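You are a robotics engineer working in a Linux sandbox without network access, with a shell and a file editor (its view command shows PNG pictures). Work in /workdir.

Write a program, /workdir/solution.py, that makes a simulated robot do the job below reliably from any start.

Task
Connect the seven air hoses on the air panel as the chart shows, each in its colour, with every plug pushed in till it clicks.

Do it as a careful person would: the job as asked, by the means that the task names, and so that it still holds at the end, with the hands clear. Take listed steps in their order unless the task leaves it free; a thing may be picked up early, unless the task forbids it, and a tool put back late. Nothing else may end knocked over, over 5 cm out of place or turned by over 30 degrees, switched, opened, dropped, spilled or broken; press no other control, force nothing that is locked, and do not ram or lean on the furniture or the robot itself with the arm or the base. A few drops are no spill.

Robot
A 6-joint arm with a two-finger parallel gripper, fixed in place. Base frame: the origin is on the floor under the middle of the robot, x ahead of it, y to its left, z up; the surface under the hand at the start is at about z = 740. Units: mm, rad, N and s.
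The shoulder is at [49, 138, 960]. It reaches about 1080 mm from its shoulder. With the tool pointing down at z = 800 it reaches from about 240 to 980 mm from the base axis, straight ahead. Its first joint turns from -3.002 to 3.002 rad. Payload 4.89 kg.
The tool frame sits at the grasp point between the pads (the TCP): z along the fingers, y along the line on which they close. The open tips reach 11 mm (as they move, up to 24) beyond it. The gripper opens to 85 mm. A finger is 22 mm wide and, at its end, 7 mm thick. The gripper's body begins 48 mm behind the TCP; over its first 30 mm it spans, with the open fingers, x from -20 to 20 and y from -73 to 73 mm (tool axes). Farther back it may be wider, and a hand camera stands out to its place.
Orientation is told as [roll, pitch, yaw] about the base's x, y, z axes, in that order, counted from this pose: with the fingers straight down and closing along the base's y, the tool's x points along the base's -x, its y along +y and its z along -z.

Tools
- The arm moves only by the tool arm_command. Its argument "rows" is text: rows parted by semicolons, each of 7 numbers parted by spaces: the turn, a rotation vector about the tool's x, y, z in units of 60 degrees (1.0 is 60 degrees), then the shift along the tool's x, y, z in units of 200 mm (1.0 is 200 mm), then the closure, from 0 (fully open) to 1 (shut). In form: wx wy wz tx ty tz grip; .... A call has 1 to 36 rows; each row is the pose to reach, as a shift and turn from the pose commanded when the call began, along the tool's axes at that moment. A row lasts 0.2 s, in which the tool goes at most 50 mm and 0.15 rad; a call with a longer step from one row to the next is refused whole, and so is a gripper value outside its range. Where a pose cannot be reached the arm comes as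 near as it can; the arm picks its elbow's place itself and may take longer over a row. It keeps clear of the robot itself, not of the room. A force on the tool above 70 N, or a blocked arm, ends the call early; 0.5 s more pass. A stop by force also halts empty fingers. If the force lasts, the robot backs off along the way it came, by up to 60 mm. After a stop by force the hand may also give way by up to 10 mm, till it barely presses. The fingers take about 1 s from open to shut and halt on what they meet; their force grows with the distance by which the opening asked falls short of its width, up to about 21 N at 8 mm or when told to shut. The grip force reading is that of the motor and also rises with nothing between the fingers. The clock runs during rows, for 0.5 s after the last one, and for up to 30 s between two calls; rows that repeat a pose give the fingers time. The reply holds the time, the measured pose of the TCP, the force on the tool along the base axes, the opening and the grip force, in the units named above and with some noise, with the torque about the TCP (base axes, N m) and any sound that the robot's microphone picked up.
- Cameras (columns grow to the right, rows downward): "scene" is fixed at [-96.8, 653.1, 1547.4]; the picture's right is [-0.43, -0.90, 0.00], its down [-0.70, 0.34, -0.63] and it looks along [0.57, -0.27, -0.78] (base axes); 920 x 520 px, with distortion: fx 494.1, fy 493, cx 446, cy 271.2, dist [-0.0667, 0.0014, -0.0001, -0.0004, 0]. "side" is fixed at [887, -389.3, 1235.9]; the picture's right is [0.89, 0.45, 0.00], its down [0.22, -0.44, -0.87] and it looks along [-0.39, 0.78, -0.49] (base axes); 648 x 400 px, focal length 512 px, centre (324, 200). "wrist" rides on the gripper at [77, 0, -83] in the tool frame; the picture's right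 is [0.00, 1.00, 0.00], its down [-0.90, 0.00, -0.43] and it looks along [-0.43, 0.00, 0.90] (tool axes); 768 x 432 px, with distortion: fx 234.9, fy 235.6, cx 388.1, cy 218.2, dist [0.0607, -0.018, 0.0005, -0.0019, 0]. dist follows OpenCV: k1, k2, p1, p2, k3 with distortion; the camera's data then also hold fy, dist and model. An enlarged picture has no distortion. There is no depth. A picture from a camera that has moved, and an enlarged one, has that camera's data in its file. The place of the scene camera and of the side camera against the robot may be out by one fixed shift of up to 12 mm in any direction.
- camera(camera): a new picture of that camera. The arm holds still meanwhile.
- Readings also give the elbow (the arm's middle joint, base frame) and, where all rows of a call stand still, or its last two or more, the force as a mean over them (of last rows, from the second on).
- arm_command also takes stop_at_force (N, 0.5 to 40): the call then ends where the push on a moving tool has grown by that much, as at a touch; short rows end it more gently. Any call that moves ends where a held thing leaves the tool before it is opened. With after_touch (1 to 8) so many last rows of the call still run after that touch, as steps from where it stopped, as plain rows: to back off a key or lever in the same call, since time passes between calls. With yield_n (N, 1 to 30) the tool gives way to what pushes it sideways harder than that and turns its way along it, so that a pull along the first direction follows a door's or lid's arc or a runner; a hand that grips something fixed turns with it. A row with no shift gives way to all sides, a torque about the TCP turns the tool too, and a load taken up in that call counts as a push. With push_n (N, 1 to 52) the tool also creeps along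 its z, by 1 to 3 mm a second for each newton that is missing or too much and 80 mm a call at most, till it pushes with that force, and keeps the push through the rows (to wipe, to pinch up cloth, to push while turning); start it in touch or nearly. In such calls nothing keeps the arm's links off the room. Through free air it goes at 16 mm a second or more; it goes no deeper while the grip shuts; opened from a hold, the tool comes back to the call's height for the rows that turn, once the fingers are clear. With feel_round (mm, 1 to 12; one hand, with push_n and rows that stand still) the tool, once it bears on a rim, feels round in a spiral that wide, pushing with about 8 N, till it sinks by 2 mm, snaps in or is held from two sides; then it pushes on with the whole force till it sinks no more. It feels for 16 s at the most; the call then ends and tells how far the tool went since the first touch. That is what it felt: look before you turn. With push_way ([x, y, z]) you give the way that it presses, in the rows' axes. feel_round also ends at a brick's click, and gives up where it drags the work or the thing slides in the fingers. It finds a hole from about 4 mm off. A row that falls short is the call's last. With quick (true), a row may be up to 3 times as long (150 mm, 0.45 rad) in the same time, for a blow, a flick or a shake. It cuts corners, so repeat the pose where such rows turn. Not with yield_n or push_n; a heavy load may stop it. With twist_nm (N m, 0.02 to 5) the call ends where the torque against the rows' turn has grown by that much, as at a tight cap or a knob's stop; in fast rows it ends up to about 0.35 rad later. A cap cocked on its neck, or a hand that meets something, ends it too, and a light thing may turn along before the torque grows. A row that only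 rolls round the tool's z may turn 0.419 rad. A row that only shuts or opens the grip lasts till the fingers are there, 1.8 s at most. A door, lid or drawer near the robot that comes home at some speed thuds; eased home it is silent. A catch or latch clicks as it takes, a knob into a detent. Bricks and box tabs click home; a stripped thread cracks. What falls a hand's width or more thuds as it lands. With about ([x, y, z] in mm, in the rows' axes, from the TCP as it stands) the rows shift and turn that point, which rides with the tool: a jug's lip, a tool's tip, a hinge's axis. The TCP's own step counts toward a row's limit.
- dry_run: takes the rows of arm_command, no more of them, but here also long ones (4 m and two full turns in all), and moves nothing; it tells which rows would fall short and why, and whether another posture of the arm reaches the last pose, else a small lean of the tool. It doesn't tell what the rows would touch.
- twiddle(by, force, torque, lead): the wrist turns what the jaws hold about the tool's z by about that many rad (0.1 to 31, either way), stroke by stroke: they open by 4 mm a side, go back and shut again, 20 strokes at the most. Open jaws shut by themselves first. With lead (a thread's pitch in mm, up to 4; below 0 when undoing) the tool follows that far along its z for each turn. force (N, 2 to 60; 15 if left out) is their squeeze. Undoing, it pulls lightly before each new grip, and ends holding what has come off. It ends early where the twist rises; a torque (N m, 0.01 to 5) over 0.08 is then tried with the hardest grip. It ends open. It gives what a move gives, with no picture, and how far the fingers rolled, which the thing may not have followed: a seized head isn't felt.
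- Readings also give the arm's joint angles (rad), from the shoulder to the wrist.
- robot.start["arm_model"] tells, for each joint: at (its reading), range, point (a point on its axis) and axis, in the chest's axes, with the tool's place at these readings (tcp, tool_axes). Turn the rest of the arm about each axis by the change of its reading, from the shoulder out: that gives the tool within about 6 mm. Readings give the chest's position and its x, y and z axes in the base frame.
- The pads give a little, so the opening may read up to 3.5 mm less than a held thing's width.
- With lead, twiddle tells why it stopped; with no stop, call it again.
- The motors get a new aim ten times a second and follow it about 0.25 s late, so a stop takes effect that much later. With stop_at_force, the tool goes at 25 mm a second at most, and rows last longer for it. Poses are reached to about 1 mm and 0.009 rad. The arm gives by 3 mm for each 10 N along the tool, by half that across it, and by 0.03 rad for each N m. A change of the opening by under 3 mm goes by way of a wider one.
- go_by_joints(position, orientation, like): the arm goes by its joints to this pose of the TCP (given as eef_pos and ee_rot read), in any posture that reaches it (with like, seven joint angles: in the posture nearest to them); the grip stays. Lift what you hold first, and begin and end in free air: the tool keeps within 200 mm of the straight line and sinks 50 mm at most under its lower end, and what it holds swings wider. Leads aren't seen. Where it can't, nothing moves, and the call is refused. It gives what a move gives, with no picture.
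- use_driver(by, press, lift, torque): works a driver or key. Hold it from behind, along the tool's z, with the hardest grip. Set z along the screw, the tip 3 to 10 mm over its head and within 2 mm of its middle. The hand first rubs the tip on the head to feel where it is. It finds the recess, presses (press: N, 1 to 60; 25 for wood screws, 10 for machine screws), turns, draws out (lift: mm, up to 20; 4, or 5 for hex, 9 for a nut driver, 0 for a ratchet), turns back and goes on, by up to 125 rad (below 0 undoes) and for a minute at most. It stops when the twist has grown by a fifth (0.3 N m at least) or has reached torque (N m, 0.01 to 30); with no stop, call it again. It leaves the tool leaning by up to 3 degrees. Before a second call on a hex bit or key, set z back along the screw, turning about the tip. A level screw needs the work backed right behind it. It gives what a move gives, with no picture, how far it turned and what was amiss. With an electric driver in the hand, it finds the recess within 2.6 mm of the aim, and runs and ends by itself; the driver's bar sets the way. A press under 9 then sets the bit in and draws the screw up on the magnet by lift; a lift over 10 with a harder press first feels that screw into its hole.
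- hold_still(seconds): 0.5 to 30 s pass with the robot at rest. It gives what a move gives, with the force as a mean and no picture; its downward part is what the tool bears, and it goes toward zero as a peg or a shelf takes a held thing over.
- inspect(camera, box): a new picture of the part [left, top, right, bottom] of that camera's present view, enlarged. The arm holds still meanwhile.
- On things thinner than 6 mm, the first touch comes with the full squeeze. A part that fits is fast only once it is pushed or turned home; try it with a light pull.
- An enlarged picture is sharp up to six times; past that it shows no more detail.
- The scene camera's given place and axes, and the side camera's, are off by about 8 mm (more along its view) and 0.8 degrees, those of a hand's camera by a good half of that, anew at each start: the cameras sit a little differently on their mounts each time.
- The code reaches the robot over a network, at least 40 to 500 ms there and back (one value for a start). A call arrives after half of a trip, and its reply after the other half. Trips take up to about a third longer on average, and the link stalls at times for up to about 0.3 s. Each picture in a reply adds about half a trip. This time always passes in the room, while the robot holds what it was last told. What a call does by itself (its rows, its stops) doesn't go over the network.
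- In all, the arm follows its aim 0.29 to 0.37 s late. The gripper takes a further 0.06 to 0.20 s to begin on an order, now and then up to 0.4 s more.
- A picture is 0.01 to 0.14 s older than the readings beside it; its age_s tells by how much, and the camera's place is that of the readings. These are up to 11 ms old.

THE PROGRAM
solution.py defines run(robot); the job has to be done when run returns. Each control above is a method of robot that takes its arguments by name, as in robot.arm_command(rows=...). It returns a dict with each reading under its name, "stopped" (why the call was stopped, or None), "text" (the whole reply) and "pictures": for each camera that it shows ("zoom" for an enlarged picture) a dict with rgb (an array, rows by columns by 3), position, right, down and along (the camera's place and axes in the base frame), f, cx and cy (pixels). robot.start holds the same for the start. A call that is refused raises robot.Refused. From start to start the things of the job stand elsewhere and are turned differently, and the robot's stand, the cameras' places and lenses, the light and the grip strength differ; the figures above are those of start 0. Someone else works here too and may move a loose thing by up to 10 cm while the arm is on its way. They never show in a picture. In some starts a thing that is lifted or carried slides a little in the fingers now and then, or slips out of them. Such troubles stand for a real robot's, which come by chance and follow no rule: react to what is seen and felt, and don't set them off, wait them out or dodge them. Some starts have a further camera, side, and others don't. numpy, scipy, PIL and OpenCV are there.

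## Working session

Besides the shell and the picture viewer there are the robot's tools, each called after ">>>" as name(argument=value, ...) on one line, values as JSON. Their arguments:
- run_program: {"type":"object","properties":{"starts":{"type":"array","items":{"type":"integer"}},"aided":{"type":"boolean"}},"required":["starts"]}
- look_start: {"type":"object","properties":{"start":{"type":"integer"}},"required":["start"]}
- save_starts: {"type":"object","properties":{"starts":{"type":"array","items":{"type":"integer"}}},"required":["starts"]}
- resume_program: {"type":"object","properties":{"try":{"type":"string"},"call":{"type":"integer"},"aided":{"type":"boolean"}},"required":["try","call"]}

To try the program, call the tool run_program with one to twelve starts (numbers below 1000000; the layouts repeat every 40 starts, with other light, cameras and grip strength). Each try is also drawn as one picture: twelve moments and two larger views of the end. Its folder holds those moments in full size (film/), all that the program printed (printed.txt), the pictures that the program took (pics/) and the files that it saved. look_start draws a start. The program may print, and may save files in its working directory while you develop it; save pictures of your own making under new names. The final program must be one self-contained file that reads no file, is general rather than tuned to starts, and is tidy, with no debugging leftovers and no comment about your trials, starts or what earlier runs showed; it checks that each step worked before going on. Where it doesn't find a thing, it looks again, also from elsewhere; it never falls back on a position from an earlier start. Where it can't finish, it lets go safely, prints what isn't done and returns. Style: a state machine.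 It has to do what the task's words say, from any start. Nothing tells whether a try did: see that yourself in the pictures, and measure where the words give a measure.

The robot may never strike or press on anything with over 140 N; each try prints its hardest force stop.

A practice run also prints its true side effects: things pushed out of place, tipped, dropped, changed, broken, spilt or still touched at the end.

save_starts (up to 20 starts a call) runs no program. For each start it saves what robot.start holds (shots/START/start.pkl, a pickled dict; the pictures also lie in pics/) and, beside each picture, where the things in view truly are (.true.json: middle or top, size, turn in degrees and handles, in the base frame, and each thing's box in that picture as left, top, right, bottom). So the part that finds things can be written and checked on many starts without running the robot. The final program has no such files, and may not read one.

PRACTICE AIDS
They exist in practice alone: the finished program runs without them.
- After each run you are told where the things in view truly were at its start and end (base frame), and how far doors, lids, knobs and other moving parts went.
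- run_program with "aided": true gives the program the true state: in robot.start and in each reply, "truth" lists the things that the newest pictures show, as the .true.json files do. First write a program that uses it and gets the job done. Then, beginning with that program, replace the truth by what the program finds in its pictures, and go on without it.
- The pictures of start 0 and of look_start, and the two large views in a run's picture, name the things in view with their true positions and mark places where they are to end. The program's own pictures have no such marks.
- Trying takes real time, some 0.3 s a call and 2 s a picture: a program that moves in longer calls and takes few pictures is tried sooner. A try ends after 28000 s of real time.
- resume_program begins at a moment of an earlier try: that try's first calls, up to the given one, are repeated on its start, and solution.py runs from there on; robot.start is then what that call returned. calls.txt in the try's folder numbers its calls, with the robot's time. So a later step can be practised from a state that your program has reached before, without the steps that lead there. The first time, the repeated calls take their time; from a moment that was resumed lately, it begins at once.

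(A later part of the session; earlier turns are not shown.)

View /workdir/view/a.png

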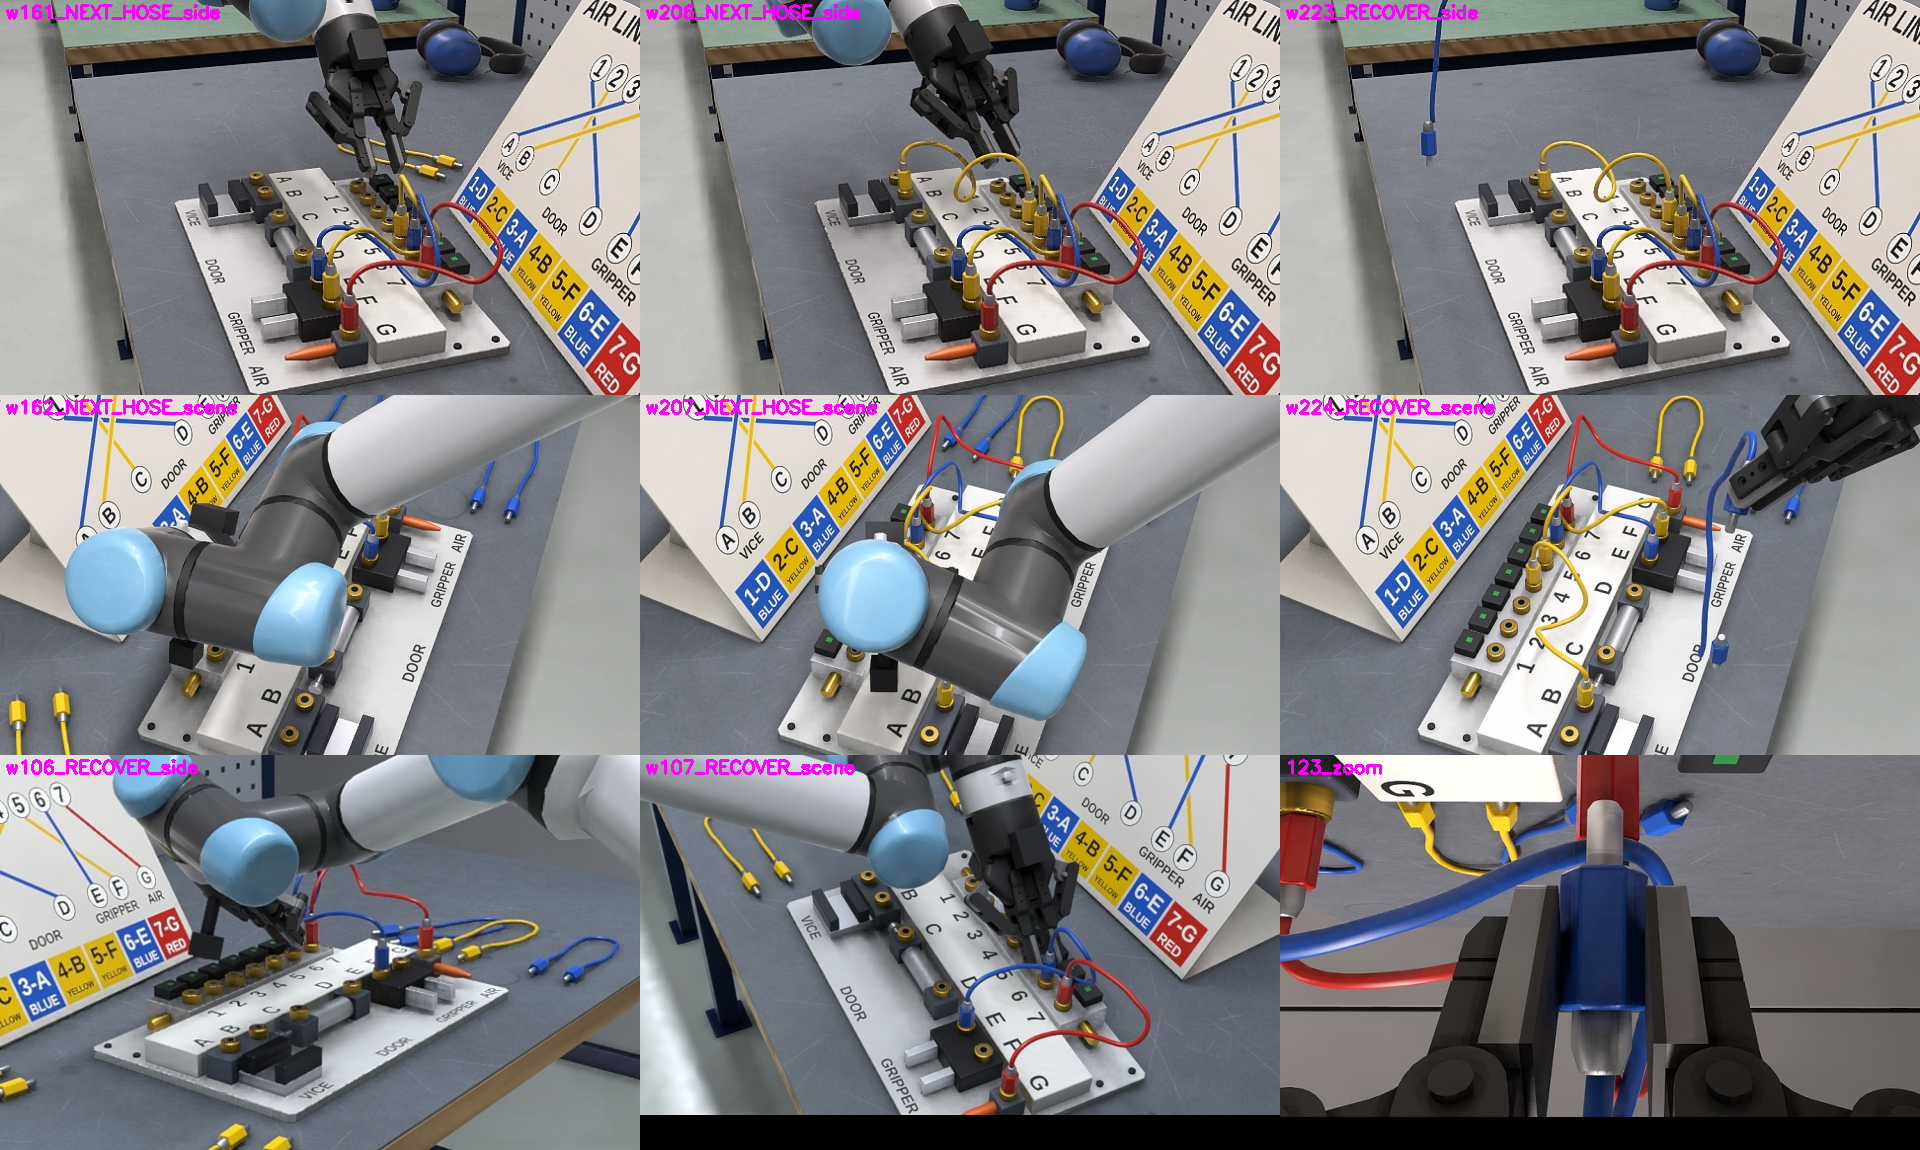

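```bash
cd /workdir && wc -l src/*.py dev/*.py && cat src/a_geom.py src/c_arm.py
```

```text
   190 src/a_geom.py
   108 src/b_panel.py
   197 src/c_arm.py
   229 src/d_plugs.py
    66 src/e_room.py
   174 src/f_plan.py
   319 src/g_job.py
  1283 dev/_sol.py
    62 dev/base.py
     5 dev/build.py
    27 dev/calib.py
    13 dev/hook.py
    33 dev/lib.py
    24 dev/m2.py
     6 dev/mk.py
     6 dev/mod.py
    12 dev/montage.py
    36 dev/t.py
    24 dev/t_cal.py
    34 dev/t_cal2.py
    15 dev/t_det.py
    10 dev/t_panel.py
    19 dev/tile.py
    48 dev/tri0.py
    17 dev/x_cal.py
    48 dev/x_run.py
  3005 total
"""Connects the seven air hoses of the air panel as its chart shows.

Lengths are in mm, angles in rad, forces in N. The panel's frame has its origin on the bench
under socket 4, u along the numbered row (1 to 7), v toward the chart and z up.
"""
import itertools
from dataclasses import dataclass
from enum import Enum, auto
from functools import lru_cache

import cv2
import numpy as np
from scipy.optimize import least_squares
from scipy.spatial import cKDTree
from scipy.spatial.transform import Rotation

# ------------------------------------------------------------------ the things of the job

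BENCH_Z = 740.0
NUMBERS, LETTERS = "1234567", "ABCDEFG"
COLOURS = ("blue", "yellow", "red")
SOCKETS = {name: np.array([34.0 * (i - 3), 0.0, 49.3]) for i, name in enumerate(NUMBERS)}
SOCKETS.update({name: np.array([u, -106.0, 45.3])
                for name, u in zip(LETTERS, (-168.0, -126.0, -62.0, 30.0, 86.0, 124.0, 176.0))})
BORE_RADIUS, RING_RADIUS = 4.8, 9.5
PLATE_TOP, BENCH_FRONT = 10.0, -290.0
# Solid parts of the panel: u from, u to, v from, v to, height, brightness seen from above.
PANEL_PARTS = (
    (-200, 200, -200, 48, PLATE_TOP, 0.8), (-192, 192, -85, -18, 35, 1.0),
    (-148, 148, 0, 18, 32, 0.7), (-123, 123, -15, 42, 39, 0.8), (-116, 116, 17, 42, 52, 0.15),
    (-184, -110, -122, -90, 36, 0.25), (-178, -116, -180, -122, 36, 0.45),
    (-96, 44, -120, -92, 36, 0.55), (-76, -48, -120, -92, 36, 0.25), (16, 44, -120, -92, 36, 0.25),
    (71, 139, -140, -90, 36, 0.15), (80, 130, -178, -140, 30, 0.8),
    (163, 189, -119, -93, 36, 0.25), (169, 183, -168, -119, 30, 0.55))

# A plug: a coloured hexagonal body between a steel nose and a steel ferrule, measured along its axis.
BODY_HALF, BODY_RADIUS, NOSE_TIP, FERRULE_END = 12.0, 7.0, 25.0, 22.0
PLUG_CORNERS = np.array([[radius * np.cos(a), radius * np.sin(a), side * along] for side in (-1, 1)
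                         for radius, along in ((7.9, 11.1), (7.2, 11.8)) for a in np.radians(range(30, 390, 60))])
PLUG_ENDS = np.array([(16, 4.3), (19, 4.3), (22, 4.3), (-18, 5.8), (-22, 4.5), (-26, 4), (-31, 4)], float)
HOSE_LENGTH = 300.0
# The chart: a leaning board with a row of colour tiles and lines between two rows of nodes.
CHART_LEAN, CHART_HALF_WIDTH, CHART_HEIGHT, CHART_DEPTH = np.radians(30), 212.0, 303.0, 230.0
TILE_MIDDLES, TILE_HALF, TILE_ROW = 58.0 * np.arange(-3, 4), 27.0, 36.0
NUMBER_ROW, LETTER_ROW = 218.0, 124.0

UP = np.array([0.0, 0.0, 1.0])
TOOL_DOWN = np.diag([-1.0, 1.0, -1.0])


# ------------------------------------------------------------------ geometry

def unit(v):
    v = np.asarray(v, float)
    return v / np.maximum(np.linalg.norm(v, axis=-1, keepdims=True), 1e-12)


def turn(axis, angle):
    return Rotation.from_rotvec(np.asarray(axis, float) * angle).as_matrix()


def heading(angle):
    return np.array([np.cos(angle), np.sin(angle), 0.0])


def level(v):
    return np.array([v[0], v[1], 0.0])


def azimuth(v):
    return float(np.arctan2(v[1], v[0]))


def wrap(angle):
    return (angle + np.pi) % (2 * np.pi) - np.pi


def angle_between(a, b):
    return float(np.arccos(np.clip(unit(a) @ unit(b), -1, 1)))


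def axes_from(z, x):
    """Right-handed axes with this z, and x as near to the given one as can be."""
    z = unit(z)
    x = unit(x - z * (x @ z))
    return np.array([x, np.cross(z, x), z]).T


@dataclass
class Pose:
    p: np.ndarray
    R: np.ndarray

    def apply(self, points):
        return np.asarray(points, float) @ self.R.T + self.p

    def local(self, points):
        return (np.asarray(points, float) - self.p) @ self.R

    def shifted(self, by):
        return Pose(self.p + by, self.R)

    def carrying(self, other):
        return Pose(self.apply(other.p), self.R @ other.R)

    def seeing(self, other):
        return Pose(self.local(other.p), self.R.T @ other.R)

    @property
    def yaw(self):
        return azimuth(self.R[:, 0])


def upright(x, y, z, yaw):
    return Pose(np.array([x, y, z], float), turn(UP, yaw))


# ------------------------------------------------------------------ pictures

class View:
    """A picture with its camera; `mount` corrects the camera's place and axes."""

    def __init__(self, picture, mount=None, gains=None):
        self.rgb = np.ascontiguousarray(picture["rgb"][..., :3])
        self.given = Pose(np.array(picture["position"], float),
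                          axes_from(np.array(picture["along"], float), np.array(picture["right"], float)))
        self.focal = np.array([picture["f"], picture.get("fy", picture["f"])], float)
        self.centre = np.array([picture["cx"], picture["cy"]], float)
        self.dist = np.array(picture.get("dist", np.zeros(5)), float)
        self.size = np.array(self.rgb.shape[1::-1])
        self.gains = np.ones(3, np.float32) if gains is None else gains
        self.cache = {}
        self.remount(np.zeros(6) if mount is None else mount)

    def remount(self, mount):
        self.pose = Pose(self.given.apply(mount[:3]), self.given.R @ turn(mount[3:6], 1.0))

    def project(self, points):
        """Pixels of the points; those behind or far beside the camera land outside the picture."""
        d = self.pose.local(points)
        depth = np.maximum(d[..., 2], 1e-3)
        x, y = d[..., 0] / depth, d[..., 1] / depth
        r2 = x * x + y * y
        if self.dist.any():
            k1, k2, p1, p2, _ = self.dist
            r = np.minimum(r2, 3.6)
            gain = 1 + k1 * r + k2 * r * r
            x, y = (x * gain + (2 * p1 * x * y + p2 * (r + 2 * x * x)) * (r2 < 3.6),
                    y * gain + (2 * p2 * x * y + p1 * (r + 2 * y * y)) * (r2 < 3.6))
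        return np.clip(np.stack([x, y], -1) * self.focal + self.centre, -3e4, 3e4)

    def rays(self, pixels):
        q = (np.asarray(pixels, float).reshape(-1, 2) - self.centre) / self.focal
        if self.dist.any():
            q = cv2.undistortPoints(q[:, None], np.eye(3), self.dist)[:, 0]
        return unit(np.c_[q, np.ones(len(q))]) @ self.pose.R.T

    def inside(self, pixels, margin=0):
        return np.all((pixels >= margin) & (pixels <= self.size - 1 - margin), axis=-1)

    def pixels_per_mm(self, point):
        return self.focal[0] / max(self.pose.local(point)[2], 1.0)

    def sample(self, image, points):
        return read_pixels(image, self.project(points))

    def balanced(self):
        if "balanced" not in self.cache:
            self.cache["balanced"] = self.rgb.astype(np.float32) * self.gains
        return self.cache["balanced"]


def read_pixels(image, pixels):
    """The image's values at fractional pixels of any array shape; zero outside."""
    flat = np.asarray(pixels, np.float32).reshape(-1, 2)
    padded = np.zeros((-(-max(len(flat), 1) // 1024) * 1024, 2), np.float32)
    padded[:len(flat)] = flat
    values = cv2.remap(image, padded.reshape(-1, 1024, 2), None, cv2.INTER_LINEAR)
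    return values.reshape(len(padded), -1)[:len(flat)].reshape(np.shape(pixels)[:-1] + image.shape[2:])


def grid(xs, ys, z):
    gx, gy = np.meshgrid(xs, ys)
    return np.stack([gx, gy, np.full(gx.shape, float(z))], -1)


def brassiness(rgb):
    r, g, b = np.moveaxis(rgb, -1, 0)
    return (np.minimum(r, 1.25 * g) - b) / (np.maximum(r, b) + 25)


# ------------------------------------------------------------------ the arm

FULL_GAP = 85.0
FINGER_TIP, FINGER_HALF_WIDTH = 24.0, 11.0


class Kinematics:
    """Joint angles and link places of the arm, elbow up, from the robot's own model."""

    def __init__(self, start):
        model = start["arm_model"]
        point, self.limits = np.array(model["point"]), np.array(model["range"])[[1, 3, 4, 6]]
        radial, across = heading(model["at"][0]), np.array(model["axis"][1])
        self.base = np.array(start["chest position"]) + point[0]

        def in_plane(v):
            return float(np.hypot(v @ radial, v[2]))

        self.upper, self.fore = in_plane(point[3] - point[1]), in_plane(point[4] - point[3])
        self.offset = float((point[5] - point[0]) @ across)
        last, tcp = point[6] - point[5], np.array(model["tcp"]) - point[5]
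        tool_z = np.array(model["axis"][6])
        self.link = float(np.linalg.norm(last - tool_z * (last @ tool_z)))
        self.tool = float(tcp @ tool_z)

    def wrist(self, p, z):
        """The wrist's middle, the arm plane's radial and normal, and the wrist link's direction."""
        middle = p - z * self.tool
        out = middle - self.base
        radial = heading(azimuth(out) - np.arcsin(min(1.0, self.offset / np.hypot(*out[:2]))))
        across = np.array([-radial[1], radial[0], 0.0])
        return middle, radial, across, unit(np.cross(z, across))

    def roll(self, pose):
        """The last joint's angle."""
        link = self.wrist(pose.p, pose.R[:, 2])[3]
        return float(np.arctan2(link @ pose.R[:, 1], -link @ pose.R[:, 0]))

    def rolled(self, p, z, roll):
        """The pose at p with this tool z and this angle of the last joint."""
        return Pose(p, axes_from(z, -self.wrist(p, z)[3]) @ turn(UP, roll))

    def links(self, pose, spare=12.0):
        """Spheres (x, y, z, radius) round the wrist and forearm, or None if out of reach."""
        middle, radial, across, link = self.wrist(pose.p, pose.R[:, 2])
        second = middle - link * self.link
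        first = second - across * self.offset
        out, rise = (first - self.base) @ radial, first[2] - self.base[2]
        span = np.hypot(out, rise)
        if not 190 < span < self.upper + self.fore - spare or out < 100 or abs(pose.R[:, 2] @ across) > 0.92:
            return None
        bend = np.arccos((span ** 2 - self.upper ** 2 - self.fore ** 2) / (2 * self.upper * self.fore))
        lift = np.arctan2(out, rise) - np.arctan2(self.fore * np.sin(bend), self.upper + self.fore * np.cos(bend))
        pitch = lift + bend - np.arctan2(-link[2], link @ radial)
        angles = np.array([lift, bend, wrap(pitch - 1.8) + 1.8, self.roll(pose)])
        if np.any(angles < self.limits[:, 0] + 0.05) or np.any(angles > self.limits[:, 1] - 0.05):
            return None
        elbow = self.base + self.upper * (radial * np.sin(lift) + UP * np.cos(lift))
        places = [middle, middle - pose.R[:, 2] * 25, second, second - link * 20, (first + second) / 2, first,
                  0.75 * first + 0.25 * elbow, (first + elbow) / 2]
        return np.c_[places, [48, 48, 48, 48, 45, 56, 45, 45]]


@lru_cache(maxsize=None)
def hand_spheres(gap):
    """Spheres (x, y, z, radius) in the tool frame that cover the hand; fingertips first."""
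    half, drop = gap / 2, 13 * (gap / FULL_GAP) ** 3
    spheres = [(x, side * (half + 3.5), 20.5 - drop, 3.5) for side in (-1, 1) for x in (-8, -3, 3, 8)]
    spheres += [(x, side * (half + y), FINGER_TIP - drop, 0) for side in (-1, 1) for y in (0, 7)
                for x in (-FINGER_HALF_WIDTH, FINGER_HALF_WIDTH)]
    for side in (-1, 1):
        spheres += [(x, side * (half + 6.5), z - drop, 6.5) for x in (-5, 5) for z in (11, 3, -5, -13)]
        for k in (0, 1 / 3, 2 / 3, 1):
            for x in (-9, 9):
                spheres.append((x, side * ((half + 7) * (1 - k) + 13 * k), -24 - drop * (1 - k) - 50 * k, 9))
                spheres.append((x, side * ((half + 27) * (1 - k) + (54 + half / 5) * k), -26 - 42 * k, 9))
        spheres += [(0, side * 12, -67, 19), (0, side * 28, -85, 19), (-43, side * 7, -96, 17),
                    (-43, side * 7, -110, 17)]
    spheres += [(*heading(a)[:2] * 24, -116, 16) for a in np.arange(0, 6.2, np.pi / 4)]
    spheres += [(0, 0, z, 41) for z in (-140, -165, -190, -215)]
    return np.array(spheres + [(54, 0, -114, 11), (81, 0, -101, 20)], float)


class Arm:
    """Moves the tool along paths of poses and takes pictures."""

    def __init__(self, robot):
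        self.robot, self.kinematics = robot, Kinematics(robot.start)
        self.heard = []
        self.take(robot.start)
        self.aim, self.closure = self.pose, 1 - min(1.0, self.gap / FULL_GAP)
        self.first_views = {name: View(picture) for name, picture in robot.start["pictures"].items()}
        self.lens = self.pose.seeing(self.first_views["wrist"].given)
        self.mount, self.gains = np.zeros(6), None

    def take(self, reply):
        self.reply = reply
        self.pose = Pose(np.array(reply["eef_pos"], float),
                         Rotation.from_euler("xyz", reply["ee_rot"]).as_matrix() @ TOOL_DOWN)
        self.gap = float(reply["finger_gap"])
        self.force = np.array(reply.get("mean force", reply["wrist_force"]), float)
        self.heard += [line for line in reply["text"].splitlines() if line.startswith("heard")]

    def send(self, poses, gap=None, **options):
        """One call with a row for each pose. True unless something stopped it."""
        if gap is not None:
            self.closure = 1 - gap / FULL_GAP
        rows = [[*Rotation.from_matrix(self.aim.R.T @ pose.R).as_rotvec() / (np.pi / 3),
                 *self.aim.local(pose.p) / 200, self.closure] for pose in poses]
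        self.take(self.robot.arm_command(rows="; ".join(" ".join(f"{v:.5f}" for v in row) for row in rows),
                                         **options))
        stopped = bool(self.reply["stopped"])
        give = 3 + 0.4 * np.linalg.norm(self.force)
        self.aim = self.pose if stopped or np.linalg.norm(self.pose.p - poses[-1].p) > give else poses[-1]
        return not stopped

    def between(self, a, b, share):
        """A pose on the way from a to b that keeps the last joint inside its range."""
        za, zb = a.R[:, 2], b.R[:, 2]
        z = turn(unit(np.cross(za, zb)), angle_between(za, zb) * share) @ za
        roll = self.kinematics.roll(a) * (1 - share) + self.kinematics.roll(b) * share
        return self.kinematics.rolled(a.p + (b.p - a.p) * share, z, roll)

    def trace(self, poses, step, swing):
        """The path through the poses, cut into pieces of at most `step` mm and `swing` rad."""
        path = [poses[0]]
        for a, b in zip(poses, poses[1:]):
            count = max(1, int(np.ceil(max(np.linalg.norm(b.p - a.p) / step, turn_between(a, b) / swing,
                                           abs(self.kinematics.roll(b) - self.kinematics.roll(a)) / swing))))
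            path += [self.between(a, b, k / count) for k in range(1, count + 1)]
        return path

    def move(self, *poses, speed=220.0, gap=None, rest=0, **options):
        """Goes through the poses, easing in and out. True unless something stopped it."""
        step, swing = speed * 0.2, min(0.135, 0.03 + speed / 1500)
        path = self.trace([self.aim, *poses], step / 6, swing / 6)
        done = np.cumsum([0] + [max(np.linalg.norm(b.p - a.p) / step, turn_between(a, b) / swing)
                                for a, b in zip(path, path[1:])])
        ramp = 2 if speed > 60 else 0
        count = max(1, int(np.ceil(done[-1] + min(ramp, done[-1]))))
        pace = np.minimum(np.minimum(np.arange(1, count + 1), np.arange(count, 0, -1)) / (ramp + 1), 1)
        rows = []
        for at in np.interp(np.cumsum(pace) / pace.sum() * done[-1], done, np.arange(len(path)))[:-1]:
            k = min(int(at), len(path) - 2)
            rows.append(self.between(path[k], path[k + 1], at - k))
        rows += [poses[-1]] * (1 + rest)
        return all(self.send(rows[k:k + 36], gap, **options) for k in range(0, len(rows), 36))

    def home_in(self, goal, way_back, distances, point, **options):
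        """Closes in on the goal in stages, making good the error of a point that rides with the tool.

        Returns the shift that makes the error good, or None if something stopped the tool.
        """
        shift = np.zeros(3)
        for distance in distances:
            stage = goal.shifted(way_back * distance)
            if not self.move(stage.shifted(shift), speed=55, **options):
                return None
            shift += stage.apply(point) - self.pose.apply(point)
        return shift

    def grip(self, gap):
        self.send([self.aim] * 2, gap)

    def camera_view(self, pose):
        """What the hand camera would cover with the tool at this pose (no pixels)."""
        view = View.__new__(View)
        view.__dict__.update(self.first_views["wrist"].__dict__, given=pose.carrying(self.lens), cache={})
        view.remount(self.mount)
        return view

    def looking_at(self, target, distance, bearing, zenith, raised=0.2):
        """The tool pose that puts the camera `distance` from the target, toward `bearing` and
        `zenith` off the vertical, with the target `raised` rad above the picture's middle."""
        side = np.cross(UP, heading(bearing))
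        lens = axes_from(turn(side, zenith + raised) @ -UP, -side)
        place = target + turn(side, zenith) @ UP * distance
        R = lens @ self.lens.R.T
        return Pose(place - R @ self.lens.p, R)

    def picture(self, points=None, margin=0.0):
        """A hand camera picture, enlarged on the points if there are any."""
        if points is None:
            return View(self.robot.camera(camera="wrist")["pictures"]["wrist"], self.mount, self.gains)
        view, points = self.camera_view(self.pose), np.reshape(points, (-1, 3))
        pixels, pad = view.project(points), margin * view.pixels_per_mm(points.mean(0))
        low, high = np.clip(pixels.min(0) - pad, 0, view.size), np.clip(pixels.max(0) + pad, 0, view.size)
        half = view.size / 2 * np.clip(((high - low) / view.size).max(), 1 / 6, 0.9)
        middle = np.clip((low + high) / 2, half, view.size - half)
        box = [int(round(v)) for v in (*(middle - half), *(middle + half))]
        return View(self.robot.inspect(camera="wrist", box=box)["pictures"]["zoom"], self.mount, self.gains)


def turn_between(a, b):
    return float(np.arccos(np.clip(((a.R * b.R).sum() - 1) / 2, -1, 1)))
```

```bash
cd /workdir && cat src/g_job.py
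```

```text
# ------------------------------------------------------------------ the job

# Where the nose of a hose's free plug is set down while its other plug goes into a lettered socket.
LANDINGS = {"A": (-390, -40), "B": (-350, -40), "C": (-255, -245), "D": (-150, -250),
            "E": (-145, -52), "F": (-110, -52), "G": (-60, -52)}
# Parts of the bench to search: u, v and radius.
ZONES = [(-320, -50, 240), (300, -70, 230), (0, -150, 220), (-330, 170, 200), (330, 130, 200),
         (-540, -80, 220), (500, -100, 200)]
# Views that calibrate the hand camera: target (u, v), distance, bearing and zenith in degrees.
CALIBRATION_VIEWS = [((0, -70), 330, -90, 15), ((0, -70), 300, -90, 45), ((-30, -60), 260, -170, 40),
                     ((-70, -60), 190, -130, 18), ((70, -60), 190, -70, 25), ((30, -60), 260, -30, 35)]
# Where to try a plug that meets a socket's rim: toward the hand and to its side.
POKES = [(0, 0), (2, 0), (-2, 0), (0, 2), (0, -2), (4, 0), (-4, 0), (2, 2), (-2, -2), (2, -2), (-2, 2), (6, 0), (-6, 0)]
TRIES_PER_HOSE = 10


class State(Enum):
    FIND_PANEL = auto()
    CALIBRATE = auto()
    READ_CHART = auto()
    NEXT_HOSE = auto()
    SEARCH = auto()
    SIGHT = auto()
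    GRASP = auto()
    MOVE_HOSE = auto()
    CARRY = auto()
    INSERT = auto()
    RELEASE = auto()
    RECOVER = auto()
    FINISH = auto()
    DONE = auto()


class Setback(Exception):
    """A step didn't work."""


class Job:
    """The state machine. Each state is the method of its name and returns the next state."""

    def __init__(self, robot):
        self.arm = Arm(robot)
        self.room = self.planner = None
        self.links, self.waiting, self.joined = [], [], []
        self.number = self.letter = self.colour = None
        self.expected = self.seen = self.hold = self.side = None
        self.zones, self.setbacks = list(ZONES), 0

    def run(self, state=State.FIND_PANEL):
        while state is not State.DONE:
            state = self.step(state)

    def step(self, state):
        try:
            return getattr(self, state.name.lower())()
        except (Setback, self.arm.robot.Refused) as trouble:
            print(f"{state.name}: {trouble}")
            self.setbacks += 1
            return State.RECOVER

    # ---- helpers

    @property
    def tether(self):
        return self.letter if self.letter in self.room.plugged else None

    @property
    def target(self):
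        return self.number if self.tether else self.letter

    def on_panel(self, u, v):
        """The point of the panel or the bench at (u, v)."""
        point = self.room.panel.apply([u, v, 0])
        return np.r_[point[:2], self.room.surface(point)[0]]

    def go(self, *poses, **options):
        if not self.arm.move(*poses, **options):
            raise Setback("the arm was stopped on its way")
        if self.hold and self.arm.gap < 10:
            raise Setback("the plug slipped out of the fingers")

    def travel(self, goal, gap=None, dangling=False, speed=220.0, rest=1):
        widest = max(self.arm.gap, gap or 0)
        route = self.planner.route(goal, widest, self.hold, dangling)
        if route is None:
            raise Setback("there is no clear way")
        self.go(*route, gap=gap, speed=speed, rest=rest)

    def view_from(self, target, distance, zenith, bearing=-np.pi / 2):
        """Brings the hand camera to see the target. False if the arm can't get there."""
        for pose in itertools.islice(self.planner.viewpoints(target, distance, zenith, bearing), 3):
            route = self.planner.route(pose, FULL_GAP)
            if route is not None:
                self.go(*route, gap=FULL_GAP, rest=1)
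                return True
        return False

    def picture_of(self, middle, radius):
        return self.arm.picture([middle + heading(a) * radius for a in np.arange(8) * np.pi / 4], 10)

    def best_grasp(self, seen):
        return self.planner.grasp(seen, PLUGGING_SLANTS) or self.planner.grasp(seen, MOVING_SLANTS)

    def candidates(self, view):
        """The loose plugs in the picture that can belong to the hose in work."""
        found = loose_plugs(view, self.colour, self.room)
        if self.tether:
            return [seen for seen in found if not seen.paired
                    and np.linalg.norm(seen.plug.p - self.room.outlet(self.tether)) < HOSE_LENGTH + 30]
        return found

    # ---- states

    def find_panel(self):
        score, panel = max((find_panel(view) for view in self.arm.first_views.values()), key=lambda f: f[0])
        self.room = Room(panel)
        self.planner = Planner(self.arm, self.room)
        self.view_from(panel.apply([0, -20, 40]), 450, 0.3)
        view = self.arm.picture()
        score, self.room.panel = refind_panel(view, panel, 70, 6)
        bar = self.room.panel.apply(grid(np.arange(-180, 180, 5), np.arange(-58, -42, 3), 35))
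        white = np.median(view.sample(view.rgb, bar).reshape(-1, 3), axis=0) + 1
        self.arm.gains = view.gains = (white.mean() / white).astype(np.float32)
        view.cache.clear()
        self.room.chart = find_chart(view, self.room.panel)
        return State.CALIBRATE

    def calibrate(self):
        """Measures the sockets from several sides; that places both the panel and the hand camera."""
        room, sightings, errors = self.room, [], []
        for (u, v), distance, bearing, zenith in CALIBRATION_VIEWS:
            if not self.view_from(room.panel.apply([u, v, 42]), distance, np.radians(zenith), np.radians(bearing)):
                continue
            view = self.arm.picture([room.socket(name) for name in SOCKETS], 25)
            if not sightings:
                room.panel = refind_panel(view, room.panel, 20, 3)[1]
            pixels = {name: measure_socket(view, room.socket(name), 9) for name in SOCKETS}
            sightings += [(view, name, pixel) for name, pixel in pixels.items() if pixel is not None]
            if len(sightings) >= 5:
                room.panel, self.arm.mount, errors = fit_panel(sightings, room.panel, self.arm.mount)
        if len(errors) < 25 or np.median(errors) > 0.6:
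            raise Setback("the sockets were not measured well enough")
        return State.READ_CHART

    def read_chart(self):
        room = self.room
        for distance, zenith, bearing in ((430, 45, -90), (380, 55, -110), (380, 35, -70), (520, 40, -90)):
            middle = chart_face(room.chart).apply([0, 120, 0]) if room.chart else room.panel.apply([50, 200, 110])
            if not self.view_from(middle, distance, np.radians(zenith), np.radians(bearing)):
                continue
            view = self.arm.picture(middle, 210)
            chart = find_chart(view, room.panel)
            room.chart = chart or room.chart
            self.links = chart and read_links(view, chart)
            if self.links:
                self.waiting = self.links[::-1]
                return State.NEXT_HOSE
        raise Setback("the chart could not be read")

    def next_hose(self):
        """Works from 7 down to 1, so that the hand can lean over the sockets that are still empty."""
        if not self.waiting:
            return State.FINISH
        self.number, self.letter, self.colour = self.waiting.pop(0)
        self.setbacks = 0
        return State.SEARCH

    def search(self):
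        for zone in list(self.zones):
            middle = self.on_panel(*zone[:2])
            if not self.view_from(middle, 390, 0.3):
                continue
            options = [(self.best_grasp(seen), seen) for seen in self.candidates(self.picture_of(middle, zone[2]))]
            options = [(grasp.cost + 20 * (not grasp.plugs_in), seen) for grasp, seen in options if grasp]
            if options:
                self.expected = min(options, key=lambda option: option[0])[1].plug.p
                self.zones.sort(key=lambda other: other != zone)
                return State.SIGHT
        raise Setback(f"no {self.colour} plug was found that the hand can take")

    def sight(self):
        """A close look, from the side, at where the plug should be."""
        if self.view_from(self.expected, 250, np.radians(42)):
            found = self.candidates(self.picture_of(self.expected, 110))
            if found:
                self.seen = min(found, key=lambda seen: np.linalg.norm(seen.plug.p - self.expected))
                return State.GRASP
        self.setbacks += 0.5
        return State.SEARCH

    def grasp(self):
        arm, seen = self.arm, self.seen
        self.expected = seen.plug.p
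        grasp = self.best_grasp(seen)
        for _ in range(3):
            if grasp is None:
                raise Setback("the hand can't get at the plug")
            self.travel(grasp.stand_off(), gap=grasp.gap)
            seen = locate_plug(self.seen, arm.picture(seen.plug.p, 55), self.colour, self.room)
            if seen is None:
                raise Setback("the plug is no longer where it was seen")
            grasp = self.best_grasp(seen)
            if grasp and turn_between(grasp.pose, arm.aim) < 0.35:
                break
        else:
            raise Setback("the plug doesn't keep its place")
        self.go(grasp.stand_off(25), gap=grasp.gap, speed=100)
        shift = arm.home_in(grasp.pose, -grasp.pose.R[:, 2], (12, 4), UP * FINGER_TIP)
        arm.move(grasp.pose.shifted(shift), speed=20)
        arm.grip(0)
        if not 11.5 < arm.gap < 18:
            raise Setback("the fingers missed the plug")
        held = arm.pose.seeing(seen.plug)
        self.hold = Hold(Pose(held.p * [1, 0, 1], axes_from(held.R[:, 2] * [1, 0, 1], -UP)), self.tether)
        self.side = self.planner.lean(self.hold, self.target) if grasp.plugs_in else None
        return State.MOVE_HOSE if self.side is None else State.CARRY

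    def lift(self):
        """Lifts the plug till the rest of its hose hangs free."""
        arm, hold, panel = self.arm, self.hold, self.room.panel
        plug = arm.aim.carrying(hold.plug)
        nose = unit(level(plug.R[:, 2]))
        for pull, swing in itertools.product((0, 60, 120, 180), (0, 0.4, -0.4)):
            top = hold.tool_pose(plug.p + UP * (HOSE_LENGTH + 85) - panel.R[:, 1] * pull, turn(UP, swing) @ nose, UP)
            first = arm.aim.shifted(UP * 20 - panel.R[:, 1] * pull / 12)
            if np.isfinite(self.planner.path_cost([first, top], arm.gap, hold)):
                return self.go(first, top, speed=130)
        raise Setback("there is no room to lift the hose")

    def lay_out(self, landing, goal):
        """Sets the dangling plug down on `landing`, then draws the hose out till the tool is at the goal."""
        hold = self.hold
        touch = goal.shifted(landing - hold.dangling_tip(goal))
        self.travel(touch.shifted(UP * 35), dangling=True, speed=150, rest=6)
        across, down = level(goal.p - touch.p), UP * (goal.p[2] - touch.p[2])
        self.go(touch, *[touch.shifted(across * np.sin(a) + down * (0.1 * np.sin(a) + 0.9 * (1 - np.cos(a))))
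                         for a in np.linspace(0, np.pi / 2, 7)[1:]], speed=100)

    def move_hose(self):
        """Lays the plug down where the hand can take it the way a socket needs."""
        arm, hold = self.arm, self.hold
        self.lift()
        place, nose = self.on_panel(-290, -130), self.room.panel.R[:, 0]
        goal = hold.tool_pose(place + UP * (BODY_RADIUS + 1), nose, UP)
        self.lay_out(place - nose * 270, goal.shifted(UP * 25))
        arm.move(goal, speed=25, stop_at_force=8)
        self.hold = None
        arm.grip(30)
        self.go(arm.aim.shifted(-arm.aim.R[:, 2] * 50), speed=100)
        self.expected = place
        return State.SIGHT

    def carry(self):
        above = self.hold.tool_pose(self.room.socket(self.target) + UP * (NOSE_TIP + 25), -UP, self.side)
        if self.tether:
            self.go(self.arm.aim.shifted(UP * 30), speed=60)
            self.travel(above, speed=120)
        else:
            self.lift()
            self.expected = self.on_panel(*LANDINGS[self.letter])
            self.lay_out(self.expected, above)
        return State.INSERT

    def insert(self):
        arm, hold, mouth = self.arm, self.hold, self.room.socket(self.target)
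        tip = on_axis(hold.plug, [NOSE_TIP])[0]
        arm.picture(arm.pose.apply(hold.plug.p), 32)
        for k, (toward, aside) in enumerate(POKES):
            aim = mouth + self.side * toward + np.cross(UP, self.side) * aside
            touch = hold.tool_pose(aim + UP * NOSE_TIP, -UP, self.side)
            shift = arm.home_in(touch, UP, (5, 2.5) if k else (13, 6, 2.5), tip)
            if shift is None:
                raise Setback("the arm was stopped over the socket")
            touch = touch.shifted(shift)
            arm.move(touch.shifted(-UP * 4), speed=20, rest=2)
            sunk = mouth[2] - arm.pose.apply(tip)[2]
            print("poke", toward, aside, np.round(self.room.panel.local(arm.pose.apply(tip)) - SOCKETS[self.target], 1), arm.force)
            if arm.force[2] < 7:
                break
            arm.move(touch.shifted(UP * 3), speed=40)
        else:
            raise Setback("the plug didn't find the socket")
        arm.heard.clear()
        for beyond in (2, 5):
            arm.move(touch.shifted(-UP * (NOSE_TIP - BODY_HALF + beyond)), speed=20, rest=2)
            print("push", np.round(self.room.panel.local(arm.pose.apply(tip)) - SOCKETS[self.target], 1), arm.force, arm.heard)
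            if arm.heard:
                return State.RELEASE
        raise Setback("the plug didn't click in")

    def release(self):
        arm = self.arm
        self.room.plugged[self.target] = self.colour
        if self.hold.tether:
            self.joined.append((self.letter, self.number))
        self.room.rebuild(self.joined)
        self.hold = None
        arm.move(arm.pose, speed=30)
        arm.grip(24)
        self.go(arm.aim.shifted(-arm.aim.R[:, 2] * 60), speed=90)
        return State.NEXT_HOSE if self.number in self.room.plugged else State.SIGHT

    def recover(self):
        arm = self.arm
        if self.hold:
            return State.FINISH
        arm.grip(max(arm.gap, 28))
        arm.move(arm.aim.shifted(-arm.aim.R[:, 2] * 40), speed=80)
        if not self.links:
            return State.FINISH
        return State.SIGHT if self.setbacks < 3 else State.FINISH

    def finish(self):
        for number, letter, colour in self.links:
            if (letter, number) not in self.joined:
                print(f"Not done: {colour} hose {number}-{letter}")
        return State.DONE
```

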